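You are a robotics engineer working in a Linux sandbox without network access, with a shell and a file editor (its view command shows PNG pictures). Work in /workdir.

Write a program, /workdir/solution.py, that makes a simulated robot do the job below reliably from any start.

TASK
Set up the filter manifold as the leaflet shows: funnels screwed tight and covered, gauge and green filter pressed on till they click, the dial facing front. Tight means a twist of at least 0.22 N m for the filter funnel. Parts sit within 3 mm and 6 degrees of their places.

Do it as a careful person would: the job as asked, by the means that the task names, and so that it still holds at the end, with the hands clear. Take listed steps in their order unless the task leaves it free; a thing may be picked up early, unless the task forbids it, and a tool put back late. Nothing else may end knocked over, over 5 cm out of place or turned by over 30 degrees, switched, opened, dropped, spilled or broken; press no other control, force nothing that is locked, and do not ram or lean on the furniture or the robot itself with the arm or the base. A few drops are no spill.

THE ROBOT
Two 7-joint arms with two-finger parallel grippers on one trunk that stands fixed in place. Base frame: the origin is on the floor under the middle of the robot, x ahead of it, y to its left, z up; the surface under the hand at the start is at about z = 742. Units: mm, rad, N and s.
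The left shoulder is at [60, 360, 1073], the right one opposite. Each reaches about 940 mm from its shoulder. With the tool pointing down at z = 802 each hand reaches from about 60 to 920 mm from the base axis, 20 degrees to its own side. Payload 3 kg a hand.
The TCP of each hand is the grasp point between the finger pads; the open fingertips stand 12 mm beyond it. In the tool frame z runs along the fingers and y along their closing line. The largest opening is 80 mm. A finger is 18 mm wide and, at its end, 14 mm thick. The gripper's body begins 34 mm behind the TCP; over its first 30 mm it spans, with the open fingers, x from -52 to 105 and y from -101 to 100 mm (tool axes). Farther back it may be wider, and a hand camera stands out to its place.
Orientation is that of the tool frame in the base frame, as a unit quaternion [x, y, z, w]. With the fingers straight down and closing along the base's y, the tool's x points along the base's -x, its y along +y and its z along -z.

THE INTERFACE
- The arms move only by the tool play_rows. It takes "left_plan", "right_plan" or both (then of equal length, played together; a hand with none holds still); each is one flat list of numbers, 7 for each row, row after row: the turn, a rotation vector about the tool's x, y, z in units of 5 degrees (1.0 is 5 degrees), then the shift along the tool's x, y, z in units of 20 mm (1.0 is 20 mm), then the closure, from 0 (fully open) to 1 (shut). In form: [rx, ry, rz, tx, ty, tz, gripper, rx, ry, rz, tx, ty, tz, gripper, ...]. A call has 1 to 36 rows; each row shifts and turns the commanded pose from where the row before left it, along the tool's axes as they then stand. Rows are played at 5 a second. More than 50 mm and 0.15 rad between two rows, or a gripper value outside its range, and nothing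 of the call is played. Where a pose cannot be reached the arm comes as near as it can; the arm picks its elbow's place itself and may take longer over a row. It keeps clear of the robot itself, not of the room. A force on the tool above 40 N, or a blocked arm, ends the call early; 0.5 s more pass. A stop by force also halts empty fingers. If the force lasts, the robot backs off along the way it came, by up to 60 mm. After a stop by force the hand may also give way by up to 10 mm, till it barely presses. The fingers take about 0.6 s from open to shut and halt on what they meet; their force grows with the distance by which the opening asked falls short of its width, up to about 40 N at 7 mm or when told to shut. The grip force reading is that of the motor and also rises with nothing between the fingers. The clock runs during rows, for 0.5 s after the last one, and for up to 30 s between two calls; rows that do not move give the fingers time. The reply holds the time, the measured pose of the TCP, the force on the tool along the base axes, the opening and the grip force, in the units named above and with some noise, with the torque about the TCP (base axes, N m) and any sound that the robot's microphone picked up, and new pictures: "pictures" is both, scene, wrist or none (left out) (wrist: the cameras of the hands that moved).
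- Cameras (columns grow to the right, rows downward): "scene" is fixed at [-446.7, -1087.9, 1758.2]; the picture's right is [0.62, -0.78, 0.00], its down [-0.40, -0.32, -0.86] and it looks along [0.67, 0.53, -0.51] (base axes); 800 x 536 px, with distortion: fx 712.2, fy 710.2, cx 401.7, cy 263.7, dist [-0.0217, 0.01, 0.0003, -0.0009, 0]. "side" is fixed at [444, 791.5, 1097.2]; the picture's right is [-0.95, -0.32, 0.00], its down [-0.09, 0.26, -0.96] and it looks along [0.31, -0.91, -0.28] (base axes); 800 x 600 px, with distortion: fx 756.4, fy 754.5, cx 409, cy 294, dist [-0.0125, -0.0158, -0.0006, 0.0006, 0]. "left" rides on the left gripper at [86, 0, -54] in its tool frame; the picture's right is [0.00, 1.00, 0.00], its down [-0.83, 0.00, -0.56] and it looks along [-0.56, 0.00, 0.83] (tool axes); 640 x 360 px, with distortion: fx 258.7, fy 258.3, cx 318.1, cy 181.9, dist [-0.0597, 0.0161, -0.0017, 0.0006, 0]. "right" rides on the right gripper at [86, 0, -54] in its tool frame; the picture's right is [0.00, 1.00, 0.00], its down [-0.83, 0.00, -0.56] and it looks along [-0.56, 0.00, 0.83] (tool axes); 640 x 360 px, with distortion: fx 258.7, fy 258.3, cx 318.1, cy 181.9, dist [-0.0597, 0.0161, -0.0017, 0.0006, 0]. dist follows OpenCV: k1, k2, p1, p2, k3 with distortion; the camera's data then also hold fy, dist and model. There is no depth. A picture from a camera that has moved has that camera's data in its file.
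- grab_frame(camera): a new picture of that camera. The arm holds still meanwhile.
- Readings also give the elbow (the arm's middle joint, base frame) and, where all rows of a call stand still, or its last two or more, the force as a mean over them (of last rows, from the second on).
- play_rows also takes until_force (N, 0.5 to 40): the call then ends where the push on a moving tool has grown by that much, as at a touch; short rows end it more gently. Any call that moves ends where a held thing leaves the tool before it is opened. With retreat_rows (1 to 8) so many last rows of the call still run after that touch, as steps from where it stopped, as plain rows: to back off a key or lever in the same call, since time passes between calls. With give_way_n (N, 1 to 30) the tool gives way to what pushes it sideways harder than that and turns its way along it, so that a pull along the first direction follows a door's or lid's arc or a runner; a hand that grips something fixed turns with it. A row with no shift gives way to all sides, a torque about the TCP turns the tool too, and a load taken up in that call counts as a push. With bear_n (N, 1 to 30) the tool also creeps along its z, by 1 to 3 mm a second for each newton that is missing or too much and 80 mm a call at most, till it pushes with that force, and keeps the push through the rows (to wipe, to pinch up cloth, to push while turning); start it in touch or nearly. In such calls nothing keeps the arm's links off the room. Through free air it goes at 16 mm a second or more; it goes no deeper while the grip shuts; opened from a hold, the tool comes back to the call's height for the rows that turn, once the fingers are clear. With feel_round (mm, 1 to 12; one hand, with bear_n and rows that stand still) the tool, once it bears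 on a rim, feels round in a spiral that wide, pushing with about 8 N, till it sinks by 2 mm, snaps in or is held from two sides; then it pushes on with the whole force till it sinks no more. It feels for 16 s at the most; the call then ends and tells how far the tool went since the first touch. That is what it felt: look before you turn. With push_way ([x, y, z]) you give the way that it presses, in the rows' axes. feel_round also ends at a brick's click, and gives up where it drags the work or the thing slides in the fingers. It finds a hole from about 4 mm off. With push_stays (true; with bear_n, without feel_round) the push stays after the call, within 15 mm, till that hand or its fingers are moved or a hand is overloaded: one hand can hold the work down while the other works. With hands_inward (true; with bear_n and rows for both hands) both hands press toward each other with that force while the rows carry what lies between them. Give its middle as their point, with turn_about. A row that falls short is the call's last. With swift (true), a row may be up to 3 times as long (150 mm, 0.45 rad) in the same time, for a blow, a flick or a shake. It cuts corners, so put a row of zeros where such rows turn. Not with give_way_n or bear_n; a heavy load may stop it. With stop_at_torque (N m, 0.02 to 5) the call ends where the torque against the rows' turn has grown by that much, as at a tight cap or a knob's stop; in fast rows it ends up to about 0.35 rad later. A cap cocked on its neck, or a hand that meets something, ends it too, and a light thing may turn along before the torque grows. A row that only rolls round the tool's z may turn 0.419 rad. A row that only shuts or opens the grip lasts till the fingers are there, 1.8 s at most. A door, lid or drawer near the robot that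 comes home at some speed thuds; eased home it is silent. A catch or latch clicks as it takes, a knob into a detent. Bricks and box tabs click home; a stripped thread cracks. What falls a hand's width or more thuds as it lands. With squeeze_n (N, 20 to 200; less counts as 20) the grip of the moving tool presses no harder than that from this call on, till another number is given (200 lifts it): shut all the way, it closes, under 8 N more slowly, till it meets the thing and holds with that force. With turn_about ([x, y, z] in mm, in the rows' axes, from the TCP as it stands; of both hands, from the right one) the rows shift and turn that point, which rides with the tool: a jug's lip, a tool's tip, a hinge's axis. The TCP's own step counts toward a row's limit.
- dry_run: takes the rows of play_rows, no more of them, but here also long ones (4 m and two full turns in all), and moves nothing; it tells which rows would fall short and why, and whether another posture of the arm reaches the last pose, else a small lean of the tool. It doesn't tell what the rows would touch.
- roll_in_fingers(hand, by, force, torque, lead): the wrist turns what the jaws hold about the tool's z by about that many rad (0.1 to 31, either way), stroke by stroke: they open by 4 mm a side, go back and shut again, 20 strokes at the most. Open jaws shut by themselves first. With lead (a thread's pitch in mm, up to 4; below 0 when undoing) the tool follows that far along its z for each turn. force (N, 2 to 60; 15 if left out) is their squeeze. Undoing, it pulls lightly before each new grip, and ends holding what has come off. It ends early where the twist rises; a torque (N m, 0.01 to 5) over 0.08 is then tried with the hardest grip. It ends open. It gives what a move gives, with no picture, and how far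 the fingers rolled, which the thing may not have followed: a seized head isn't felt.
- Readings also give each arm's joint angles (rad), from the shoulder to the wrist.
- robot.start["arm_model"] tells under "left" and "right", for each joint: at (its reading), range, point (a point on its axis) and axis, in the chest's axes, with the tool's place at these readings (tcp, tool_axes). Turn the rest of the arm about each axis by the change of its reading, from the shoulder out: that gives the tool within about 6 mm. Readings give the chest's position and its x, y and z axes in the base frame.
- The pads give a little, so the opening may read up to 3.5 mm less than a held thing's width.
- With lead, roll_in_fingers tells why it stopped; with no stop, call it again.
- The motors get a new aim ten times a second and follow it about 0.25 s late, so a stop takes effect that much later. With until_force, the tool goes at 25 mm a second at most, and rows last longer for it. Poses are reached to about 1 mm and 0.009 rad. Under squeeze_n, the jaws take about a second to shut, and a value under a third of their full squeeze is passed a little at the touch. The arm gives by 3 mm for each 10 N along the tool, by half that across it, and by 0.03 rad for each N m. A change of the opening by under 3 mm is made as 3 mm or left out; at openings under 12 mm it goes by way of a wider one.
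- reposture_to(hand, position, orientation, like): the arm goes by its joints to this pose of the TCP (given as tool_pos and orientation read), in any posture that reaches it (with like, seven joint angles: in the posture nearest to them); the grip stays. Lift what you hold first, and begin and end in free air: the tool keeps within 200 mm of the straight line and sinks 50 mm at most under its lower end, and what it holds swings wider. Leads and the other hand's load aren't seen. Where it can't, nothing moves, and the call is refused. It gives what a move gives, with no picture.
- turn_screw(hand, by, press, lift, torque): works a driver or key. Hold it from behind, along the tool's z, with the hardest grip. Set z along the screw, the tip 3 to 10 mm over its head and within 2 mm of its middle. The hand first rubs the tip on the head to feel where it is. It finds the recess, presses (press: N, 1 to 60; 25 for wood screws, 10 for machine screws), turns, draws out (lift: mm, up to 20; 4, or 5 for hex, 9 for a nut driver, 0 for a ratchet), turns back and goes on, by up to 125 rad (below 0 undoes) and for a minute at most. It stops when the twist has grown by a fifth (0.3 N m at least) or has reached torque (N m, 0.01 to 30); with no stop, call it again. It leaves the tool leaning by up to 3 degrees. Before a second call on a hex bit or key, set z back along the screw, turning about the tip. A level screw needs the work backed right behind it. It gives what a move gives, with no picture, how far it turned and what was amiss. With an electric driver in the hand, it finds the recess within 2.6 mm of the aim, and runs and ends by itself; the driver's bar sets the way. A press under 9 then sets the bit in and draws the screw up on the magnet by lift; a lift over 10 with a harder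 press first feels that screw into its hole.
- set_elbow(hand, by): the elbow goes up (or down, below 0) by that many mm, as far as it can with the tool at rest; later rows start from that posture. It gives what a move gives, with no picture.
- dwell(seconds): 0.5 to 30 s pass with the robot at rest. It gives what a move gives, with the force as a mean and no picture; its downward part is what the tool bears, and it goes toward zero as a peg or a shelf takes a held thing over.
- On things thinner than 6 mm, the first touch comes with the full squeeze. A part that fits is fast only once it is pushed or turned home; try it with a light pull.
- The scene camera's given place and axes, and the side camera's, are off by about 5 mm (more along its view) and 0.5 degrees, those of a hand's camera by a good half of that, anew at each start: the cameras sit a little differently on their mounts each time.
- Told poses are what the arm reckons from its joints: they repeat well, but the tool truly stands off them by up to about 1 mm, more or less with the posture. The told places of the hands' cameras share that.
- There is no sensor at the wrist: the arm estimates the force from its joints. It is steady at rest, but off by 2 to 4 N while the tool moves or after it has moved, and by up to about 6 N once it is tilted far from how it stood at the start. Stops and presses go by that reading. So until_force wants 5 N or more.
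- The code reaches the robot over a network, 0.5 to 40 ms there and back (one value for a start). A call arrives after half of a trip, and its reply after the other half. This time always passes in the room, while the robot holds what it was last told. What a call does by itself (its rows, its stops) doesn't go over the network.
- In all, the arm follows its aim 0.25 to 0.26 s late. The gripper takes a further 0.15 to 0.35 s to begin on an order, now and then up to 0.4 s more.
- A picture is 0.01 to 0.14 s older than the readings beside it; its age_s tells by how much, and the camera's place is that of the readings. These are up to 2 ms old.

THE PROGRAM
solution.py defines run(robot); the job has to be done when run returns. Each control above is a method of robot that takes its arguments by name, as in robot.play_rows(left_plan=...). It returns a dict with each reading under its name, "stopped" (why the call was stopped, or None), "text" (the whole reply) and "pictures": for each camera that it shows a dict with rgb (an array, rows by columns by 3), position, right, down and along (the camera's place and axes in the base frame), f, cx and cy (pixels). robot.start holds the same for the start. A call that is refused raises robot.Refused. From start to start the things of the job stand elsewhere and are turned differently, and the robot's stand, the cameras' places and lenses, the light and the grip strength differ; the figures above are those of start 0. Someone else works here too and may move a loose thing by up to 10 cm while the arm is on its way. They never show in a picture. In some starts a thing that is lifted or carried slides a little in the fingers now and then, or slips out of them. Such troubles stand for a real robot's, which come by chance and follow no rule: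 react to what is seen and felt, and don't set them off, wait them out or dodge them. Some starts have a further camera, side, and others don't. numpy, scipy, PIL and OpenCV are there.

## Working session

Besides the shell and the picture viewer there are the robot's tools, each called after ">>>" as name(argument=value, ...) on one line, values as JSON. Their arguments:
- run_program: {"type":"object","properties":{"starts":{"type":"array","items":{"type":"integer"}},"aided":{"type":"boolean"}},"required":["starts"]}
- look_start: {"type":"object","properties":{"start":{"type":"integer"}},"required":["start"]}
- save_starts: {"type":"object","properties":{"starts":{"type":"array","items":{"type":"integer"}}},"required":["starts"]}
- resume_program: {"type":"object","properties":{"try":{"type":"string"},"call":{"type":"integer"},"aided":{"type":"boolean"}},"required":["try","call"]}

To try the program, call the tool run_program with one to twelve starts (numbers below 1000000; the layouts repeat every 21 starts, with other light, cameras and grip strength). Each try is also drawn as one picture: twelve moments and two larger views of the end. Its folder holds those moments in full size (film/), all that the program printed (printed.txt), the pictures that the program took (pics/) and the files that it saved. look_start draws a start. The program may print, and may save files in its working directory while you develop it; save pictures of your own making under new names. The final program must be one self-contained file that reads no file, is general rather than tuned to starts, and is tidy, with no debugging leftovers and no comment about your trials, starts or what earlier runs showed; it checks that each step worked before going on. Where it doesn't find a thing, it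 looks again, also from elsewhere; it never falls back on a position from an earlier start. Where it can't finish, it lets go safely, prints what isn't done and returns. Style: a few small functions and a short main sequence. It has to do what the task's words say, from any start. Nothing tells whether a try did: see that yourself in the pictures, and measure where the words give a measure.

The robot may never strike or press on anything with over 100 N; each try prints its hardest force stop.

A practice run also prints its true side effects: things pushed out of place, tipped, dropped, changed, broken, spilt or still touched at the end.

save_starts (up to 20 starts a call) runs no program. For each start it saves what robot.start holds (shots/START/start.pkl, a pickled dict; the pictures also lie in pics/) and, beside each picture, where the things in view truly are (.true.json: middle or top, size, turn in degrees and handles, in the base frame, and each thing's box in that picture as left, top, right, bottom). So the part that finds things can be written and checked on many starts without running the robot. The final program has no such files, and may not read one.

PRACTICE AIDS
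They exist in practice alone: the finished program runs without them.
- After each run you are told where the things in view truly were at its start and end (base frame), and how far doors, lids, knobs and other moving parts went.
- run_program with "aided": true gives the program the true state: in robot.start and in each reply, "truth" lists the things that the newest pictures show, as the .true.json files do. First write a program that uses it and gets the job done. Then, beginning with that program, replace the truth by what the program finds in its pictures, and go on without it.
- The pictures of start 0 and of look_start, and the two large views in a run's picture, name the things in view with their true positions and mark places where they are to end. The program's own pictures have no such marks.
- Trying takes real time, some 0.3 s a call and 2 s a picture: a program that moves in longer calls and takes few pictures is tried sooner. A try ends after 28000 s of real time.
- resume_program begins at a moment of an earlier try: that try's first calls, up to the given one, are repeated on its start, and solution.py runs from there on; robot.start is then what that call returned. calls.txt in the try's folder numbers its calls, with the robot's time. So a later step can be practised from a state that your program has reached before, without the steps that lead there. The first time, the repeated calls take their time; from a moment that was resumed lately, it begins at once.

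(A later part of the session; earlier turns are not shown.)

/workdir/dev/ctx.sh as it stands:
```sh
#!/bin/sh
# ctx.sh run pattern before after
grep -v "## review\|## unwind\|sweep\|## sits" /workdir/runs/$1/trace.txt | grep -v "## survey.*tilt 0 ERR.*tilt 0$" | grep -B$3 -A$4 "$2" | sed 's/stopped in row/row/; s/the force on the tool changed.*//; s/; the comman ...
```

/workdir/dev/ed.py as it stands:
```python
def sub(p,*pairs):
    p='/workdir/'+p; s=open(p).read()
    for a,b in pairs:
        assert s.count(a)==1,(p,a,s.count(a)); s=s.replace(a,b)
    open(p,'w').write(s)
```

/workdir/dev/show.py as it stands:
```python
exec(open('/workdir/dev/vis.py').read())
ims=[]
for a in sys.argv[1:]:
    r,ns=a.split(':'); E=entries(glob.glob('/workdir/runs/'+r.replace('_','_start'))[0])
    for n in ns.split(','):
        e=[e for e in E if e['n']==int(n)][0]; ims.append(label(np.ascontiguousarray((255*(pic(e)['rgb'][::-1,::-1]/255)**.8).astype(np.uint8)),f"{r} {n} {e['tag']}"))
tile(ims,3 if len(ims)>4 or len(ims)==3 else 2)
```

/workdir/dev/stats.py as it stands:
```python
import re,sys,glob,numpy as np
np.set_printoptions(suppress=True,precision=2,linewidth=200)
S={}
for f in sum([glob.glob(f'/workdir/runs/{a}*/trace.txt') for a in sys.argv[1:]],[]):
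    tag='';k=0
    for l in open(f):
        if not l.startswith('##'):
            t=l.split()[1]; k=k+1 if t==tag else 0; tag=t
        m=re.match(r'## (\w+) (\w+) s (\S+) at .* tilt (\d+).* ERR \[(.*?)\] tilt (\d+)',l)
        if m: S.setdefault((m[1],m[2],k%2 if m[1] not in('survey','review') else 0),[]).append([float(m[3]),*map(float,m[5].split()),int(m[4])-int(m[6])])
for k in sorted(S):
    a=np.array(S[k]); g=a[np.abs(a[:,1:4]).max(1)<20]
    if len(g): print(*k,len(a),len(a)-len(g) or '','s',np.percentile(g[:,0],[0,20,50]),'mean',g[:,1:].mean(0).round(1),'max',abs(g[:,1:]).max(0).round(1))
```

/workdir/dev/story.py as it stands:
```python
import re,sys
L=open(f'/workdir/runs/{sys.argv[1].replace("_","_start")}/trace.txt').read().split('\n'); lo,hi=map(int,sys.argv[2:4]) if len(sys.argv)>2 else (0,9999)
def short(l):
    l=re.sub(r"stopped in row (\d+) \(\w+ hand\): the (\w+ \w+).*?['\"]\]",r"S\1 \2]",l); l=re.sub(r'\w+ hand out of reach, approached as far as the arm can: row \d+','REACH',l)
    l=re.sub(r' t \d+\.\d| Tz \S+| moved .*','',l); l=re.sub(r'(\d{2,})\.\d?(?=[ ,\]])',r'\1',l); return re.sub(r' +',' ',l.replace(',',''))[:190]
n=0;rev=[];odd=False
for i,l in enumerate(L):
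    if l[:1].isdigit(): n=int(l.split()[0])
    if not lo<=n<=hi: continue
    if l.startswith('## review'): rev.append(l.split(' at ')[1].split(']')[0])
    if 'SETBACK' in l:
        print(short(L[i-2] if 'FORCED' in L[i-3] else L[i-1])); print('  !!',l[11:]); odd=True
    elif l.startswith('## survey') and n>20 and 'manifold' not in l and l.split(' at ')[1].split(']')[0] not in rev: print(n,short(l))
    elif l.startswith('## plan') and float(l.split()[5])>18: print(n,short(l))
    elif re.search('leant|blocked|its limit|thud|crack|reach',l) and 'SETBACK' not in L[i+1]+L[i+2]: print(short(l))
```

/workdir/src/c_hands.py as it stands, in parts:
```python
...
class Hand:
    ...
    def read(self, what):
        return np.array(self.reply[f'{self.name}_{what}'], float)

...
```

```bash
cd /workdir && python3 - <<'E'
exec(open('dev/ed.py').read())
sub('dev/story.py',("rev.append(l.split(' at ')[1].split(']')[0])","rev.append(l.split(' at ')[0][10:])"),("l.split(' at ')[1].split(']')[0] not in rev","l.split(' at ')[0][10:] not in rev[-11:]"))
E
python3 dev/stats.py 019 020 | grep "review\|survey\|refind"; grep "## survey\|## review" runs/020_start123/trace.txt | head -32 | grep "cover\|filter" | cut -c1-120;  grep "## survey\|## done" runs/020_start121/trace.txt | head -13 | cut -c1-100; dev/ctx.sh 020_start124 "refind support s 0.[23]" 4 0; python3 dev/show.py 020_123:26,215 020_124:148,183 020_125:519,81
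```

```text
refind cover 0 60 1 s [0.04 0.96 1.07] mean [-0.2 -0.1  0.1 11.6] max [ 12.1  18.5  19.1 177. ]
refind cover 1 53  s [0.64 0.89 0.96] mean [-0.5 -0.3 -0.1  7.7] max [  1.7   2.2  12.3 180. ]
refind filter 0 41  s [0.34 1.1  1.17] mean [ 0.1 -0.1  0.4 -0.2] max [ 2.1  1.6  4.3 12. ]
refind filter 1 39  s [0.76 1.16 1.21] mean [-0.2 -0.   0.3  0.4] max [1.3 1.7 3.3 6. ]
refind funnel 0 57 2 s [0.07 1.2  1.33] mean [ 0.6 -0.2 -0.  -0.1] max [1.8 1.9 1.9 3. ]
refind funnel 1 52 2 s [0.87 1.06 1.15] mean [ 0.3 -0.2  0.3 -0.2] max [2.1 2.  1.3 5. ]
refind gauge 0 29  s [0.01 1.23 1.3 ] mean [0.2 0.1 0.1 0.2] max [1.3 1.2 1.3 2. ]
refind gauge 1 27  s [0.96 1.07 1.28] mean [-0.1  0.1  0.2  0. ] max [0.8 0.8 1.3 1. ]
refind support 0 106 1 s [0.39 1.06 1.13] mean [ 0.3 -0.1  0.   0.8] max [ 3.3  4.1 10.3 51. ]
refind support 1 101 1 s [0.22 0.9  0.98] mean [ 0.5 -0.1  0.1  0.8] max [ 6.7  2.2  4.4 20. ]
refind_manifold manifold 0 136  s [0.42 1.05 1.17] mean [0.1 0.  0.2 0. ] max [1.8 2.9 2.1 0. ]
refind_manifold manifold 1 98  s [0.53 0.98 1.14] mean [ 0.1 -0.   0.1  0. ] max [1.8 1.6 1.7 0. ]
review cover 0 328 9 s [0.33 0.99 1.08] mean [ 0.1 -0.5 -0.6  9.4] max [  1.7   3.8  13.3 180. ]
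review filter 0 13  s [0.59 0.67 0.83] mean [-0.1  0.   1.9  4. ] max [1.7 1.  2.9 5. ]
review funnel 0 264  s [0.57 1.04 1.12] mean [ 0.4 -0.5 -0.5  0.5] max [3.9 3.6 5.4 3. ]
review gauge 0 2  s [1.03 1.04 1.04] mean [ 1.  -0.8 -0.6  0.5] max [1.4 1.4 0.6 1. ]
review support 0 140 1 s [0.76 1.04 1.09] mean [ 0.4 -0.3  0.1  2.2] max [ 2.8  2.5  2.7 22. ]
survey cover 0 320 10 s [0.65 0.97 1.06] mean [ 0.  -0.8 -0.5  9.1] max [  1.7   3.9  13.  180. ]
survey filter 0 37  s [0.63 0.83 0.89] mean [ 0.1 -0.3  1.2 -0.1] max [4.  2.  2.9 1. ]
survey funnel 0 255 3 s [0.64 1.04 1.12] mean [ 0.4 -0.7 -0.4 -0. ] max [3.8 3.6 5.4 3. ]
survey gauge 0 26  s [0.88 0.96 1.05] mean [ 0.4 -0.4 -0.4 -0. ] max [1.8 2.6 1.8 1. ]
survey manifold 0 126  s [0.61 0.97 1.04] mean [ 0.1 -0.7 -0.2  0. ] max [2.5 2.8 2.1 0. ]
survey support 0 176 2 s [0.66 1.02 1.07] mean [ 0.1 -0.4  0.   0.5] max [ 2.8  2.6  2.9 22. ]
## survey cover s 1.07 at [ 634.7 -483.1  754.2] tilt 0 ERR [-0.3 -1.1  0.2] tilt 0
## survey cover s 1.04 at [ 834.4 -490.6  754.5] tilt 0 ERR [-0.6 -2.6  0.5] tilt 0
## survey cover s 0.78 at [ 734.5 -486.9  754.3] tilt 0 ERR [-0.5 -1.9  0.3] tilt 0
## survey filter s 0.83 at [796.  159.  763.5] tilt 0 ERR [0.  0.  0.5] tilt 0
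## review cover s 1.06 at [ 634.7 -483.   754.2] tilt 1 ERR [-0.3 -1.   0.2] tilt 0 moved [-0.   0.1 -0. ]
## review cover s 1.02 at [ 834.3 -490.6  754.4] tilt 1 ERR [-0.7 -2.6  0.4] tilt 0 moved [-0.1  0.  -0.1]
## review cover s 0.72 at [ 734.3 -486.8  754.4] tilt 1 ERR [-0.7 -1.8  0.4] tilt 0 moved [-0.1  0.1  0. ]
## review filter s 0.69 at [795.9 158.9 763.9] tilt 4 ERR [-0.1 -0.1  0.9] tilt 0 moved [-0.  -0.2  0.5]
## survey cover s 1.06 at [ 634.7 -483.   754.2] tilt 0 ERR [-0.3 -1.   0.2] tilt 0
## survey cover s 1.02 at [ 834.3 -490.6  754.4] tilt 0 ERR [-0.7 -2.6  0.4] tilt 0
## survey cover s 0.85 at [ 734.6 -486.7  742.1] tilt 179 ERR [ -0.4  -1.7 -11.9] tilt 0
## survey manifold s 0.96 at [815.5 -86.3 786.4] tilt 0 yaw 1.0 ERR [ 0.5 -1.3 -1.6] tilt 0 yaw 1.0
## survey funnel s 0.92 at [ 760.5 -347.6  788. ] tilt 0 ERR [-0.5 -0.6  1. ] tilt 0
## survey support s 1.13 at [611.3 295.6 760.9] tilt 0 ERR [ 0.3 -0.4 -0.1] tilt 0
## survey support s 1.10 at [712.7 291.3 760.7] tilt 9 ERR [ 1.7  0.3 -0.3] tilt 0
## survey support s 1.10 at [811.4 285.8 760.9] tilt 0 ERR [ 0.4 -0.2 -0.1] tilt 0
## survey cover s 1.20 at [ 662.7 -459.4  761.1] tilt 0 ERR [-0.3 -0.4  0.1] tilt 0
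## survey cover s 1.07 at [ 762.6 -457.7  760.7] tilt 0 ERR [-0.4 -0.7 -0.3] tilt 0
## survey cover s 1.06 at [ 862.5 -456.   760.7] tilt 0 ERR [-0.5 -2.  -0.3] tilt 0
## survey filter s 1.09 at [771.4 182.6 771.6] tilt 0 ERR [ 0.4 -0.4  0.6] tilt 0
## survey gauge s 1.03 at [641.6 188.9 779.5] tilt 0 yaw -2.7 ERR [ 0.6 -0.1 -0.5] tilt 0 yaw -3.0
## survey funnel s 0.95 at [ 861.1 -345.9  784.3] tilt 0 ERR [ 0.1 -1.9 -2.7] tilt 0
## survey funnel s 0.84 at [ 660.5 -349.4  786.6] tilt 0 ERR [-0.5 -0.4 -0.4] tilt 0
## done 0 cpu 113
## plan membrane support right 10 10/36/0 > 21/20/0 None
148 pick.approach r t 519.0 [727.8, -8.0, 833.1] 10/36/0 F [-0.4, 0.3, 1.4] Tz 0.05 o 64.0 j0.6 
## refind support s 0.58 at [731.1  -8.2 741.7] tilt 15 ERR [ 0.1 -0.2 -2.3] tilt 0 moved [-1.8  0.2 -2.8]
149 pick.approach r t 520.2 [726.7, -9.6, 782.6] 10/34/0 F [-0.6, 0.2, 1.4] Tz -0.04 o 64.0 j0.6 
## refind support s 0.22 at [732.6  -7.6 744.9] tilt 14 ERR [1.6 0.4 0.9] tilt 0 moved [1.5 0.4 3.3]
--
206 approach.park r t 731.7 [638.8, -459.6, 1036.4] 0/0/0 F [-1.4, 1.8, 0.0] Tz 0.0 o 50.7 j-0.4 
207 pick.approach l t 737.2 [728.3, -9.2, 831.8] 10/26/0 F [0.7, -0.1, 1.3] Tz 0.28 o 63.6 j0.4 
## refind support s 0.65 at [731.7  -8.4 743.2] tilt 14 ERR [ 0.7 -0.4 -0.8] tilt 0 moved [-1.4  0.1 -0.9]
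208 pick.approach l t 738.4 [727.8, -9.4, 784.8] 10/24/0 F [-0.3, 0.1, 0.9] Tz 0.27 o 63.6 j0.4 
## refind support s 0.37 at [737.7 -10.2 739.6] tilt 16 ERR [ 6.7 -2.2 -4.4] tilt 0 moved [ 5.9 -1.5 -3.6]Traceback (most recent call last):
  File "/workdir/dev/show.py", line 6, in <module>
    e=[e for e in E if e['n']==int(n)][0]; ims.append(label(np.ascontiguousarray((255*(pic(e)['rgb'][::-1,::-1]/255)**.8).astype(np.uint8)),f"{r} {n} {e['tag']}"))
      ~~~~~~~~~~~~~~~~~~~~~~~~~~~~~~~~^^^
IndexError: list index out of range
```

View /tmp/m.png

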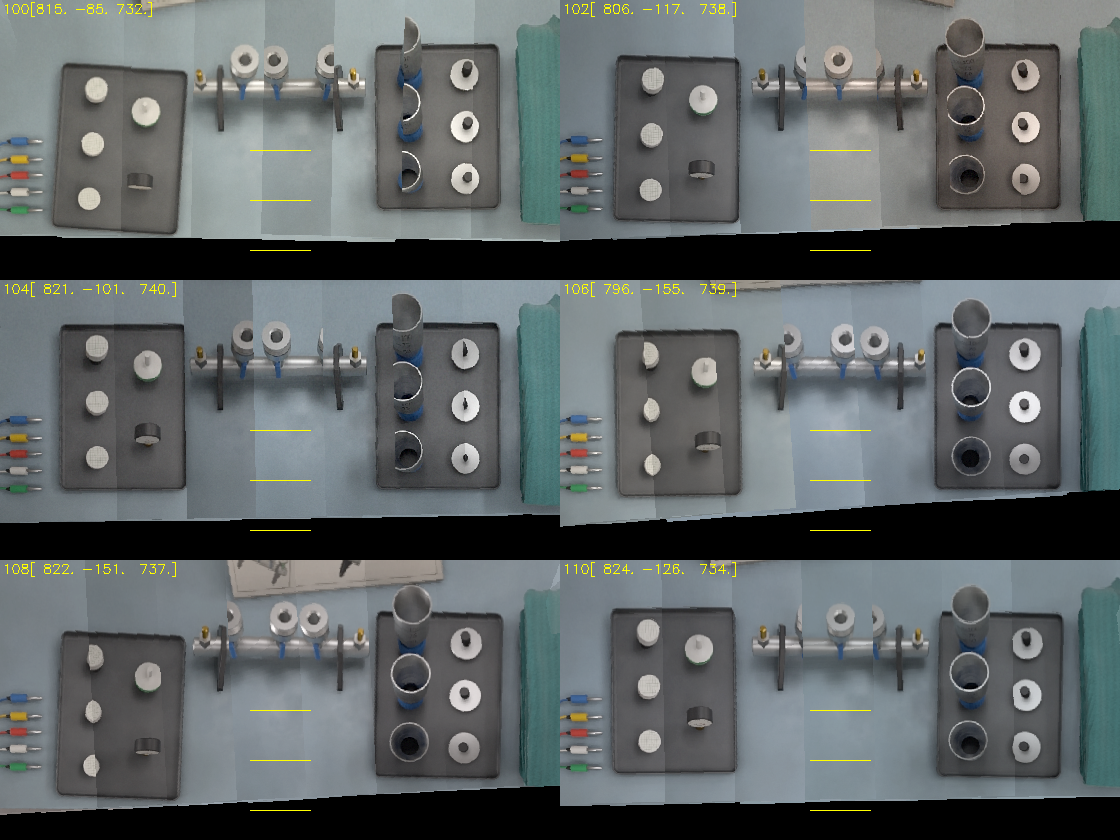

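```bash
cd /workdir && ls . dev src runs && wc -l src/* && cat dev/build.sh && cat src/a_vision.py src/b_models.py
```

```text
.:
dev
pics
runs
shots
solution.py
src
start0

dev:
a_vision_old.py
aided1.py
build.sh
bundle.pkl
bundle.py
cam.py
ctx.sh
data.py
drop.py
e1.py
e2.py
e3.py
e4.py
e5.py
e6.py
e7.py
e8.py
ed.py
lib0.py
models0.py
mont.py
reach.py
scatter.py
screws.py
show.py
stats.py
story.py
t_edge.py
t_plan.py
t_rake.py
t_sits.py
t_survey.py
t_track.py
tight.py
vis.py
worst.py
wrap.py
x_drop.py
x_torque.py

runs:
003_start8
004_start8
005_start8
006_start8
007_start8
008_start8
009_start8
010_start8
011_start8
012_start8
013_start0
013_start15
013_start2
013_start4
014_start1
014_start10
014_start12
014_start3
014_start5
014_start7
015_start0
015_start12
015_start24
015_start3
015_start6
015_start9
016_start0
016_start4
017_start100
017_start101
017_start102
017_start103
017_start104
017_start105
017_start106
017_start107
017_start108
017_start109
017_start110
017_start111
018_start105
019_start112
019_start113
019_start114
019_start115
019_start116
019_start117
019_start118
019_start119
020_start120
020_start121
020_start122
020_start123
020_start124
020_start125

src:
a_vision.py
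b_models.py
c_hands.py
d_bench.py
e_job.py
  375 src/a_vision.py
  124 src/b_models.py
  141 src/c_hands.py
  254 src/d_bench.py
  259 src/e_job.py
 1153 total
#!/bin/sh
cd /workdir; cat src/[a-z]_*.py > solution.py; [ "$1" = clean ] || cat dev/wrap.py $1 >> solution.py; python3 -c "import solution" && wc -l solution.py; rm -rf __pycache__
"""Sets up the membrane filter manifold: gauge, guard filter, supports, funnels, covers."""
import re
from contextlib import suppress
from dataclasses import dataclass, field, replace
from functools import cached_property

import cv2
import numpy as np
from scipy.spatial.transform import Rotation as Rot

X, Y, Z = np.eye(3)
UPRIGHT = Rot.identity()


def norm(v):
    return np.linalg.norm(v, axis=-1)


def unit(v):
    return v / np.maximum(norm(v), 1e-9)[..., None]


def grid(*ranges):
    return np.stack(np.meshgrid(*ranges, indexing='ij'), -1).reshape(-1, len(ranges)).astype(float)


def span(reach, step):
    return step * np.arange(-(reach // step), reach // step + 1)


def turned(yaw, tilt=0, spin=0):
    return Rot.from_euler('ZYZ', np.stack(np.broadcast_arrays(yaw, tilt, spin), -1), degrees=True)


# ---------------------------------------------------------------- shapes

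class Lathe:
    """A solid of revolution. Each profile row is: radius, height, whether that circle
    shows as a line, and the colour of the face from there to the next row."""

    def __init__(self, profile, origin=(0, 0, 0), axis=Z):
        self.profile, self.origin, self.axis = profile, np.array(origin, float), np.array(axis, float)
        self.r, self.z, self.sharp = np.array([row[:3] for row in profile], float).T
        self.dr, self.dz = np.diff(self.r), np.diff(self.z)

    def placed(self, pos, rot=UPRIGHT):
        return Lathe(self.profile, pos + rot.apply(self.origin), rot.apply(self.axis))

    def frame(self, eye):
        """The eye's distance from the axis and its height, and axes whose first points at it."""
        way = eye - self.origin + [1e-3, 2e-3, 3e-3]
        out = way - self.axis * (way @ self.axis)
        return norm(out), way @ self.axis, np.array([unit(out), np.cross(self.axis, unit(out)), self.axis])

    def edges(self, eye, pitch):
        """Points and tangents along the sharp circles and the outline."""
        far, high, axes = self.frame(eye)
        points, tangents = [], []
        for i in range(1, len(self.dr)):
            r, z = self.r[i], self.z[i]
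            a = np.linspace(0, 2 * np.pi, max(4, int(2 * np.pi * r / pitch)), endpoint=False)
            below, above = [self.dz[j] * (far * np.cos(a) - r) > self.dr[j] * (high - z) for j in (i - 1, i)]
            a = a[below | above if self.sharp[i] else below ^ above]
            points.append(np.array([r * np.cos(a), r * np.sin(a), 0 * a + z]).T)
            tangents.append(np.array([-np.sin(a), np.cos(a), 0 * a]).T)
        for r, z, dr, dz in zip(self.r, self.z, self.dr, self.dz):
            c = (r + dr * (high - z) / dz) / far if dz > 2.5 else 1
            n = max(1, round(np.hypot(dr, dz) / pitch))
            for side in (1, -1) if abs(c) < 0.95 else ():
                out = np.array([c, side * np.sqrt(1 - c * c), 0])
                along = dr * out + dz * Z
                points.append(r * out + z * Z + np.outer((np.arange(n) + 0.5) / n, along))
                tangents.append(np.tile(unit(along), (n, 1)))
        return self.origin + np.vstack(points) @ axes, np.vstack(tangents) @ axes

    def skin(self, eye, around=14, along=2):
        """Points all over the faces, with their colours and sizes for the eye; thin bands count less."""
        far, high, axes = self.frame(eye)
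        i, share, a = grid(range(len(self.dr)), (np.arange(along) + 0.5) / along,
                           np.arange(around) * 2 * np.pi / around).T
        i = i.astype(int)
        r, z = self.r[i] + share * self.dr[i], self.z[i] + share * self.dz[i]
        points = self.origin + np.array([r * np.cos(a), r * np.sin(a), z]).T @ axes
        distance = norm(eye - points)
        breadth = np.maximum(self.dz[i] * (far * np.cos(a) - r) - self.dr[i] * (high - z), 0) / distance ** 2
        colours = np.array([(*row, '')[3] for row in self.profile])[i]
        return points, colours, breadth * np.minimum(breadth / 0.025, 1) ** 2 * 2 * np.pi * r / (around * along * distance)

    def hides(self, points, eye):
        """Which of the points have this solid between them and the eye."""
        far, high, axes = self.frame(eye)
        p = ((points - self.origin) @ axes.T)[:, None]
        way = unit([far, 0, high] - p)
        rise = np.where(self.dz == 0, 0.01, self.dz)
        r, dr = self.r[:-1] - 0.2 + self.dr / rise * (p[..., 2] - self.z[:-1]), self.dr / rise * way[..., 2]
        a = (way[..., :2] ** 2).sum(-1) - dr * dr
        b = (way[..., :2] * p[..., :2]).sum(-1) - r * dr
        c = (p[..., :2] ** 2).sum(-1) - r * r
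        with np.errstate(invalid='ignore', divide='ignore'):
            t = (-b + np.array([1, -1])[:, None, None] * np.sqrt(b * b - a * c)) / a
            share = (p[..., 2] + t * way[..., 2] - self.z[:-1]) / rise
            return ((t > 1) & (share >= 0) & (share <= 1)).any(axis=(0, 2))


@dataclass(eq=False)
class Kind:
    """A kind of thing; heights count from its foot."""
    name: str
    count: int
    lathes: list
    middle: float           # height of the middle of its bulk
    cue: tuple              # a colour that always shows within so many mm of the middle
    clarity: float          # share of its edges that a picture usually shows
    rests: tuple = ()       # tilts at which it can lie when fallen
    grips: tuple = ()       # height and width of where to hold it: first as a rule, last when overturned
    lean: float = 0         # lean of the hand that suits it
    seat: float = 0         # height of its foot on the manifold
    depth: float = 0        # how far it slides on after it first meets its seat


GAUGE = Kind('vacuum gauge', 1, [
    Lathe([(0, 0, 0, 'brass'), (9.9, 0.4, 1, 'brass'), (9.6, 18.2, 1), (6.3, 19, 0), (6.2, 24, 0), (0, 24, 0)]),
    Lathe([(0, -10, 0, 'black'), (20.1, -9.8, 0), (21.7, -8.3, 0, 'black'), (21.8, 8.7, 0),
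           (19.4, 10.4, 1, 'white'), (0, 10.4, 0)], 45 * Z, -X)],
    45, ('black', 24), 0.6, (74, 90, 112), ((41, 44),), lean=15, seat=56, depth=14)
FILTER = Kind('green filter', 1, [
    Lathe([(0, 0, 0), (10, 0, 1, 'green'), (9.8, 17.6, 1, 'white'), (24.3, 21.1, 0), (25.1, 23.1, 1, 'green'),
           (25, 27, 1), (24.3, 28.2, 0, 'white'), (4.8, 31.8, 0, 'white'), (4.1, 47.3, 0), (0, 48, 0)])],
    25, ('white', 15), 0.65, (56, 95, 136, 180), ((22, 50), (5, 20)), lean=10, seat=56, depth=14)
SUPPORT = Kind('membrane support', 3, [
    Lathe([(0, 0, 0, 'white'), (7.4, 0.7, 1), (7.4, 16, 0, 'white'), (20, 16.2, 1, 'white'),
           (19.9, 25.3, 1, 'white'), (0, 26, 0)])],
    20, ('white', 6), 0.8, (49, 90, 140, 180), ((23, 40), (3, 15)), lean=10, seat=74, depth=16)
FUNNEL = Kind('filter funnel', 3, [
    Lathe([(21, 12, 0, 'blue'), (21.1, 0, 0), (25.9, 0.7, 1, 'blue'), (25, 24, 1), (20.7, 24, 0, 'steel'),
           (29.1, 39.7, 0, 'steel'), (28.6, 79.5, 1), (26.9, 79.5, 1), (27, 40, 0), (18, 22, 0)])],
    42, ('blue', 45), 0.55, (50, 86, 180), ((68, 58), (12, 51)), lean=25, seat=80, depth=20)
COVER = Kind('funnel cover', 3, [
    Lathe([(0, 0, 0, 'grey'), (25.6, 0.5, 0), (25.6, 5.8, 0), (29.5, 8.8, 1, 'grey'), (6.8, 9.3, 1, 'black'),
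           (7.2, 12, 0), (9, 16.4, 0, 'black'), (8.6, 28.1, 0, 'black'), (0, 29, 0)])],
    12, ('grey', 24), 0.75, (25, 140, 180), ((22, 17), (7, 60)), lean=10, seat=152.8, depth=7)
PARTS = FUNNEL, SUPPORT, COVER, FILTER, GAUGE

STATIONS, NIPPLES = (81.5, 0, -81.5), (152, -152)
MANIFOLD = Kind('filter manifold', 1, [
    Lathe([(0, -172, 0), (13.9, -170, 0), (13.9, 170, 0), (0, 172, 0)], 34 * Z, Y),
    *[Lathe([(11, 45, 0), (10.9, 62.3, 0), (20.8, 70, 1), (21, 79.9, 1), (20.7, 88, 0), (19.8, 90, 1, 'grey'),
             (10.1, 90, 1), (8.2, 87.9, 1), (8, 74, 0), (0, 74, 0)], y * Y) for y in STATIONS],
    *[Lathe([(9.2, 48, 0), (9.2, 56, 0), (4.8, 56, 0, 'brass'), (4.8, 68.3, 0), (3.4, 70, 0, 'brass'), (0, 70, 0)],
            y * Y) for y in NIPPLES]],
    70, ('blue', 45), 0.52)


@dataclass(eq=False)
class Thing:
    """A thing at a pose; `extras` are the shapes of what is mounted on it, in its own axes."""
    kind: Kind
    pos: np.ndarray = field(default_factory=lambda: np.zeros(3))
    rot: Rot = field(default_factory=Rot.identity)
    extras: tuple = ()
    score: float = 0

    def at(self, points):
        return self.pos + self.rot.apply(points)

    @cached_property
    def lathes(self):
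        return [lathe.placed(self.pos, self.rot) for lathe in (*self.kind.lathes, *self.extras)]

    @cached_property
    def cloud(self):
        return np.vstack([lathe.skin(lathe.origin + 999, 48, int(lathe.dz.max() / 3) + 6)[0] for lathe in self.lathes])

    @property
    def middle(self):
        return self.at(Z * self.kind.middle)

    @property
    def tilt(self):
        return np.degrees(np.arccos(np.clip(self.rot.apply(Z)[2], -1, 1)))

    @property
    def bottom(self):
        return min(self.pos[2], *[min(s.origin[2] + s.z * s.axis[2] - s.r * norm(s.axis[:2])) for s in self.lathes])

    @property
    def grip(self):
        return self.kind.grips[-1 if self.tilt > 120 else 0]

    def matches(self, other, distance, degrees):
        turn = (self.rot.inv() * other.rot).as_rotvec(degrees=True) * [1, 1, self.kind is GAUGE]
        return norm(self.middle - other.middle) < distance and norm(turn) < degrees

    def carried(self, pos, rot):
        """The same thing, taken as given in axes that have this pose."""
        return replace(self, pos=pos + rot.apply(self.pos), rot=rot * self.rot)

    def moved(self, shift, turn=UPRIGHT):
        """The same thing shifted, and turned about its middle."""
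        return replace(self, pos=self.middle + shift + turn.apply(self.pos - self.middle), rot=turn * self.rot)

    def settled(self, within=8):
        """The same thing set quite upright, if it nearly is."""
        way = unit(np.cross(self.rot.apply(Z), Z))
        return self.moved(0, Rot.from_rotvec(way * self.tilt, degrees=True)) if self.tilt < within else self

    def resting(self, spot):
        return self.moved(spot - np.r_[self.middle[:2], self.bottom])

    def hides(self, points, eye):
        return np.any([lathe.hides(points, eye) for lathe in self.lathes], axis=0)

    def edges(self, eye, pitch):
        points, tangents = map(np.vstack, zip(*[lathe.edges(eye, pitch) for lathe in self.lathes]))
        shown = ~self.hides(points, eye)
        return points[shown], tangents[shown]

    def faces(self, eye):
        points, colours, sizes = map(np.concatenate, zip(*[lathe.skin(eye) for lathe in self.lathes]))
        shown = (colours != '') & (sizes > 0)
        shown[shown] = ~self.hides(points[shown], eye)
        return points[shown], colours[shown], sizes[shown]


# ---------------------------------------------------------------- pictures

# Least and most of log brightness, log red/green and log blue/green, measured against the grey fingers.
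COLOURS = {'white': [(-0.3, -0.05, -0.09), (9, 0.07, 0.03)], 'black': [(-9, -0.1, -0.1), (-0.65, 0.1, 0.1)],
           'grey': [(-0.8, -0.05, -0.06), (9, 0.06, 0.05)], 'steel': [(-1.4, -0.25, -0.06), (9, 0.06, 0.25)],
           'blue': [(-9, -9, 0.28), (9, -0.3, 9)], 'green': [(-9, -9, -9), (9, -0.22, -0.16)],
           'brass': [(-9, 0.04, -9), (9, 0.45, -0.25)]}
# Straight edges of a black finger pad in tool axes, y counted outward from its gripping face.
PAD_EDGES = np.array([[(8.5, 9.3, 10), (8.6, 9.4, -1.5)], [(7.7, 0.5, 10.4), (7.8, 8, 10.5)],
                      [(-9.4, 6.5, -5.1), (-9.3, 1, -5)], [(7, 8.1, -5.5), (-7, 8.1, -5.5)]])
FINGER = [grid((-10, 10), (-1, 15), (13, -5)),
          np.r_[grid((-10, 10), (6, 16), (-3,)), grid((-12, 12), (9, 27), (-23, -40))]]


class View:
    """A hand camera's picture, with the camera's place corrected by its mounting error."""

    def __init__(self, picture, tool_pos, tool_rot, opening, mount, grey):
        self.picture, self.tool_pos, self.tool_rot, self.opening, self.grey = picture, tool_pos, tool_rot, opening, grey
        self.image = cv2.GaussianBlur(np.asarray(picture['rgb'], np.float32), (0, 0), 0.8)
        self.slopes = [cv2.Sobel(self.image, -1, *d, scale=1 / 8) for d in ((1, 0), (0, 1))]
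        self.grain = 0.5 + 2 * np.median(norm(self.slopes[0][::3, ::3]))
        self.size = np.array(self.image.shape[1::-1])
        self.remount(mount)

    def remount(self, mount):
        self.eye = self.picture['position'] + self.tool_rot.apply(mount[:3])
        self.axes = Rot.from_rotvec(self.tool_rot.apply(mount[3:])).apply(
            [self.picture[k] for k in ('right', 'down', 'along')])

    @cached_property
    def tones(self):
        r, g, b = np.log((self.image + 4) / (self.grey + 4)).transpose(2, 0, 1)
        return np.dstack([(r + g + b) / 3, r - g, b - g])

    @cached_property
    def grooves(self):
        """Each pixel's edge as a complex number: twice its direction, and how clear it is."""
        twice = ((self.slopes[0] + 1j * self.slopes[1]) ** 2).sum(2)
        twice /= abs(twice) + self.grain ** 2
        return cv2.GaussianBlur(np.dstack([twice.real, twice.imag]), (0, 0), 1) @ np.complex64([1, 1j])

    @cached_property
    def fingers(self):
        mask = np.zeros(self.image.shape[:2], np.uint8)
        for block in FINGER:
            for corners in self.project(self.on_fingers(block)):
                cv2.fillConvexPoly(mask, cv2.convexHull(corners.astype(np.int32)), 1)
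        return mask > 0

    def on_fingers(self, points):
        return self.tool_pos + [self.tool_rot.apply((points + Y * self.opening / 2) * [1, side, 1]) for side in (1, -1)]

    def project(self, points):
        p = (points - self.eye) @ self.axes.T
        depth = np.maximum(p[..., 2], 0.3 * np.hypot(p[..., 0], p[..., 1]) + 1)
        x, y = p[..., 0] / depth, p[..., 1] / depth
        lens = self.picture
        k1, k2, p1, p2, k3 = lens.get('dist', np.zeros(5))
        r = np.minimum(x * x + y * y, 3)
        gain = 1 + r * (k1 + r * (k2 + r * k3)) + 2 * (p1 * y + p2 * x)
        return np.stack([lens['cx'] + lens['f'] * (x * gain + p2 * r),
                         lens['cy'] + lens.get('fy', lens['f']) * (y * gain + p1 * r)], -1)

    def shows(self, points, others=()):
        """Which points lie inside the picture, and neither behind a finger nor behind the other things."""
        pixels = self.project(points)
        local = (points - self.tool_pos) @ self.tool_rot.as_matrix()
        shown = ((pixels > 3) & (pixels < self.size - 4)).all(-1)
        shown &= ~self.at(self.fingers, pixels) | (abs(local[..., 1]) < self.opening / 2 - 1) | (local[..., 0] > 9)
        for other in others:
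            way = other.middle - self.eye
            if other.kind is MANIFOLD or (norm(np.cross(unit(points - self.eye), way)) < 50).any():
                shown &= ~other.hides(points, self.eye)
        return shown

    def at(self, layer, pixels):
        p = np.clip(np.rint(pixels), 0, self.size - 1).astype(int)
        return layer[p[..., 1], p[..., 0]]

    def looks(self, colour, points):
        """How well (0 to 1) the picture has this colour at the points."""
        tones = self.at(self.tones, self.project(points))
        return np.exp(-(((tones - np.clip(tones, *COLOURS[colour])) / (0.2, 0.05, 0.05)) ** 2).sum(-1))

    def covers(self, points):
        """Which points lie in the picture and near enough to be made out."""
        return self.shows(points) & (norm(points - self.eye) < 450)

    def normals(self, points, tangents):
        pixels = self.project(points)
        return pixels, unit(self.project(points + 0.1 * tangents) - pixels)[:, ::-1] * [1, -1]

    def nearest_edges(self, pixels, normals, reach):
        """How far along each normal the likeliest edge lies, and how clear it is (0 to 1)."""
        steps = span(2 * reach + 0.5, 0.5)
        spots = (pixels[:, None] + steps[:, None] * normals[:, None]).astype(np.float32)
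        dx, dy = [cv2.remap(slope, spots, None, cv2.INTER_CUBIC) for slope in self.slopes]
        nx, ny = normals.T[:, :, None, None]
        slope, aside = norm(dx * nx + dy * ny), norm(dx * ny - dy * nx)
        left, mid, right = slope[:, :-2], slope[:, 1:-1], slope[:, 2:]
        clear = (mid > left) * (mid >= right) * mid ** 2 / (mid ** 2 + 6 * aside[:, 1:-1] ** 2 + self.grain ** 2)
        best = np.argmax(clear * np.sqrt(mid) * np.exp(-0.5 * (steps[1:-1] / reach) ** 2), 1)
        left, mid, right, clear = [a[np.arange(len(best)), best] for a in (left, mid, right, clear)]
        return steps[best + 1] + np.clip(0.25 * (right - left) / (2 * mid - left - right + 1e-6), -0.25, 0.25), clear

    def equations(self, points, tangents, pivot, reach):
        """Rows that tie a small shift and turn of the points to the edges found near them."""
        if not len(points):
            return np.zeros((1, 6)), np.zeros(1), np.zeros(1)
        pixels, normals = self.normals(points, tangents)
        shift = np.stack([((self.project(points + 0.1 * way) - pixels) * normals).sum(1) * 10 for way in (X, Y, Z)], 1)
        return np.c_[shift, np.cross(points - pivot, shift)], *self.nearest_edges(pixels, normals, reach)


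def robust_step(equations, reach, moved, slack):
    """The step that best meets the edges within the slack, and how many of them it meets."""
    rows, offsets, clear = map(np.concatenate, zip(*equations))
    step, prior = np.zeros(6), np.linalg.inv(slack)
    for scale in (reach, reach / 1.5, reach / 2):
        weight = clear / (1 + ((offsets - rows @ step) / scale) ** 2)
        step = np.linalg.solve(rows.T * weight @ rows + prior, rows.T * weight @ offsets - prior @ moved)
    return step, clear @ np.exp(-0.5 * (offsets - rows @ step) ** 2)


def pad_edges(view):
    share = np.linspace(0, 1, 8)[:, None, None]
    points = (PAD_EDGES[:, 0] * (1 - share) + PAD_EDGES[:, 1] * share).reshape(-1, 3)
    tangents = np.tile(unit(PAD_EDGES[:, 1] - PAD_EDGES[:, 0]), (8, 1))
    return np.vstack(view.on_fingers(points)), view.tool_rot.apply(np.r_[tangents, tangents * [-1, 1, -1]])


def calibrate(views):
    """From how a camera sees its fingers: its mounting error (shift and turn in tool axes) and its grey."""
    shifts = grid(span(13, 1.3), span(10, 0.7), span(13, 0.8))
    score = 0
    for view in views:
        points, tangents = pad_edges(view)
        slopes = cv2.GaussianBlur(np.dstack([slope.mean(2) for slope in view.slopes]), (0, 0), 1)
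        slopes = view.at(slopes, view.project(points - view.tool_rot.apply(shifts)[:, None]))
        score = score + np.tanh((slopes * view.normals(points, tangents)[1]).sum(-1) / 5).mean(1)
    mount = np.r_[shifts[np.argmax(score)], 0, 0, 0]
    for reach in (3, 2, 1, 1):
        equations = []
        for view in views:
            view.remount(mount)
            rows, offsets, clear = view.equations(*pad_edges(view), view.eye, reach)
            equations.append((-rows @ np.kron(np.eye(2), view.tool_rot.as_matrix()), offsets, clear))
        mount = mount + robust_step(equations, reach, mount, np.diag([5] * 3 + [0.005] * 3) ** 2)[0]
    flank = grid([11], [14, 17, 20], [-16, -19, -22])
    return mount, np.median([view.at(view.image, view.project(view.on_fingers(flank))) for view in views], (0, 1, 2))


# ---------------------------------------------------------------- finding things

# How far (mm, rad) a fit may stray from its first guess.
LEVEL = np.diag([10, 10, 5, 0.004, 0.004, 0.3]) ** 2
FREE = np.diag([10, 10, 5, 0.2, 0.2, 0.3]) ** 2
NUDGED = np.diag([3, 3, 0.3, 0.001, 0.001, 0.01]) ** 2
HAND_SHADE = 38


def colouring(thing, views, others, shifts=np.zeros((1, 3))):
    """How well the worst of a thing's colours is met, at each shift; one that fills few pixels counts little."""
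    met, whole = {'': np.ones(len(shifts))}, {'': 1}
    for view in views:
        points, colours, sizes = thing.faces(view.eye)
        sizes = sizes * view.shows(points, others) * (norm(points - view.tool_pos) > HAND_SHADE)
        for c in set(colours):
            met[c] = met.get(c, 4e-4) + view.looks(c, points[colours == c] + shifts[:, None]) @ sizes[colours == c]
            whole[c] = whole.get(c, 4e-4) + sizes[colours == c].sum()
    return np.min([met[c] / whole[c] for c in met], axis=0)


def fit(thing, views, others=(), slack=FREE, reaches=(4, 2.5, 1.5, 1)):
    """The thing moved till its edges meet the pictures', and scored by edges and colours (1 is usual)."""
    moved, first = np.zeros(6), thing
    for reach in reaches:
        equations, due = [], 0
        for view in views:
            points, tangents = thing.edges(view.eye, 2.5)
            shown = view.shows(points, others)
            equations.append(view.equations(points[shown], tangents[shown], thing.middle, reach))
            due += max(shown.sum(), min(0.65 * len(shown), 130))
        step, met = robust_step(equations, reach, moved, slack)
        moved += step
        thing = first.moved(moved[:3], Rot.from_rotvec(moved[3:]))
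    return replace(thing, score=met / due / thing.kind.clarity * colouring(thing, views, others)[0])


def slide(thing, views, shifts, others=None):
    """The thing at that one of the shifts which suits the pictures best, roughly scored."""
    scores = 0
    for view in views:
        points, tangents = thing.edges(view.eye, 5)
        weights = (view.normals(points, tangents)[1] @ [1, -1j]) ** 2
        if others is not None:
            weights *= view.shows(points, others)
        grooves = view.at(view.grooves, view.project(points + shifts[:, None]))
        scores = scores + (grooves @ weights).real / (1 + abs(weights).sum())
    best = np.argsort(scores)[-12:]
    scores = scores[best] * colouring(thing, views, others or (), shifts[best])
    return replace(thing.moved(shifts[best[np.argmax(scores)]]), score=scores.max())


def attitudes(model, fallen):
    kind = model.kind
    if kind is MANIFOLD:
        return [turned(yaw) * model.rot for yaw in span(20, 2)]
    return [turned(yaw, tilt, spin) for tilt in (0, *kind.rests * fallen)
            for spin in ([0] if kind is not GAUGE or not tilt else [0, 180] if tilt <= 90 else [90, -90])
            for yaw in (range(0, 360, 20) if tilt % 180 or kind is GAUGE else [0])]


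def clash(a, b):
    """Whether two things would take up the same room."""
    if b.kind is MANIFOLD:
        return norm(b.cloud - a.middle - 4 * Z).min() < 10
    return norm(a.middle - b.middle) < 26


def guesses(model, view, level, fallen):
    """Rough poses, on this level, at which the picture may show such a thing."""
    kind, step = model.kind, max(1.5, (view.eye[2] - level) / 130)
    side = span(130 * step, step)
    spots = (view.eye * [1, 1, 0] + grid(side, side, [level])).reshape(len(side), -1, 3)
    middles = spots + Z * (25 if fallen else kind.middle)
    colour, within = kind.cue
    near = cv2.dilate(np.uint8(view.looks(colour, middles) > 0.5), np.ones((2 * int(within / step) + 3,) * 2))
    spots = spots[(near > 0) & view.covers(middles)]
    tiles = np.rint(spots[:, :2] / (28 * step)) @ [1, 1000]
    tiles = [spots[tiles == tile] for tile in np.unique(tiles)]
    return [slide(replace(model, rot=rot).resting(tile.mean(0)), [view], tile - tile.mean(0))
            for rot in attitudes(model, fallen) for tile in tiles]


def nearest(views, thing):
    """The pictures that show the thing best."""
    views = sorted(views, key=lambda view: norm(view.eye - thing.middle))
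    return [view for view in views if view.covers(thing.middle)][:3] or views[:1]


def search(model, view, views, level, others=(), fallen=False):
    """Such things as one picture suggests, each fitted to all pictures that cover it; best first."""
    tried, found = [], []
    for guess in sorted(guesses(model, view, level, fallen), key=lambda thing: -thing.score)[:300]:
        if len(tried) == (20 if fallen else 8):
            break
        if sum(norm(guess.middle - t.middle) < 20 for t in tried) > 4 * fallen or any(clash(guess, o) for o in others):
            continue
        tried.append(guess)
        seen_in = nearest(views, guess)
        depths = np.outer(span(21, 1.5), unit(view.eye - guess.middle))
        guess = slide(guess, seen_in, depths, others) if len(seen_in) > 1 else guess
        found.append(fit(guess, seen_in, others, FREE if fallen else LEVEL))
    return sorted(found, key=lambda thing: -thing.score)


def best(things):
    return max(things, key=lambda thing: thing.score)


def track(thing, view, others, slack, shifts, turns=(UPRIGHT,), margin=1.05):
    """The thing where it was, unless the picture favours one of the shifts and turns by the margin."""
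    stray = best(slide(thing.moved(0, turn), [view], shifts, others) for turn in turns)
    stayed, strayed = [fit(guess, [view], others, slack, (2, 1.5, 1, 1)) for guess in (thing, stray)]
    return strayed if strayed.score > stayed.score * margin else stayed


def track_held(thing, view):
    """The same for a thing between the pads, which mostly slides down and turns about their closing line."""
    across = view.tool_rot.apply(Y)
    slack = np.diag([0.2, 0.2, 2, 0.01, 0.01, 0.01]) ** 2 + np.kron(np.diag([1, 0.02]) ** 2, np.outer(across, across))
    shifts = grid(span(1.5, 0.75), np.arange(-15, 2, 0.75)) @ [np.cross(across, Z), Z]
    return track(thing, view, (), slack, shifts, Rot.from_rotvec(np.outer(span(20, 4), across), degrees=True), 1.3)
```

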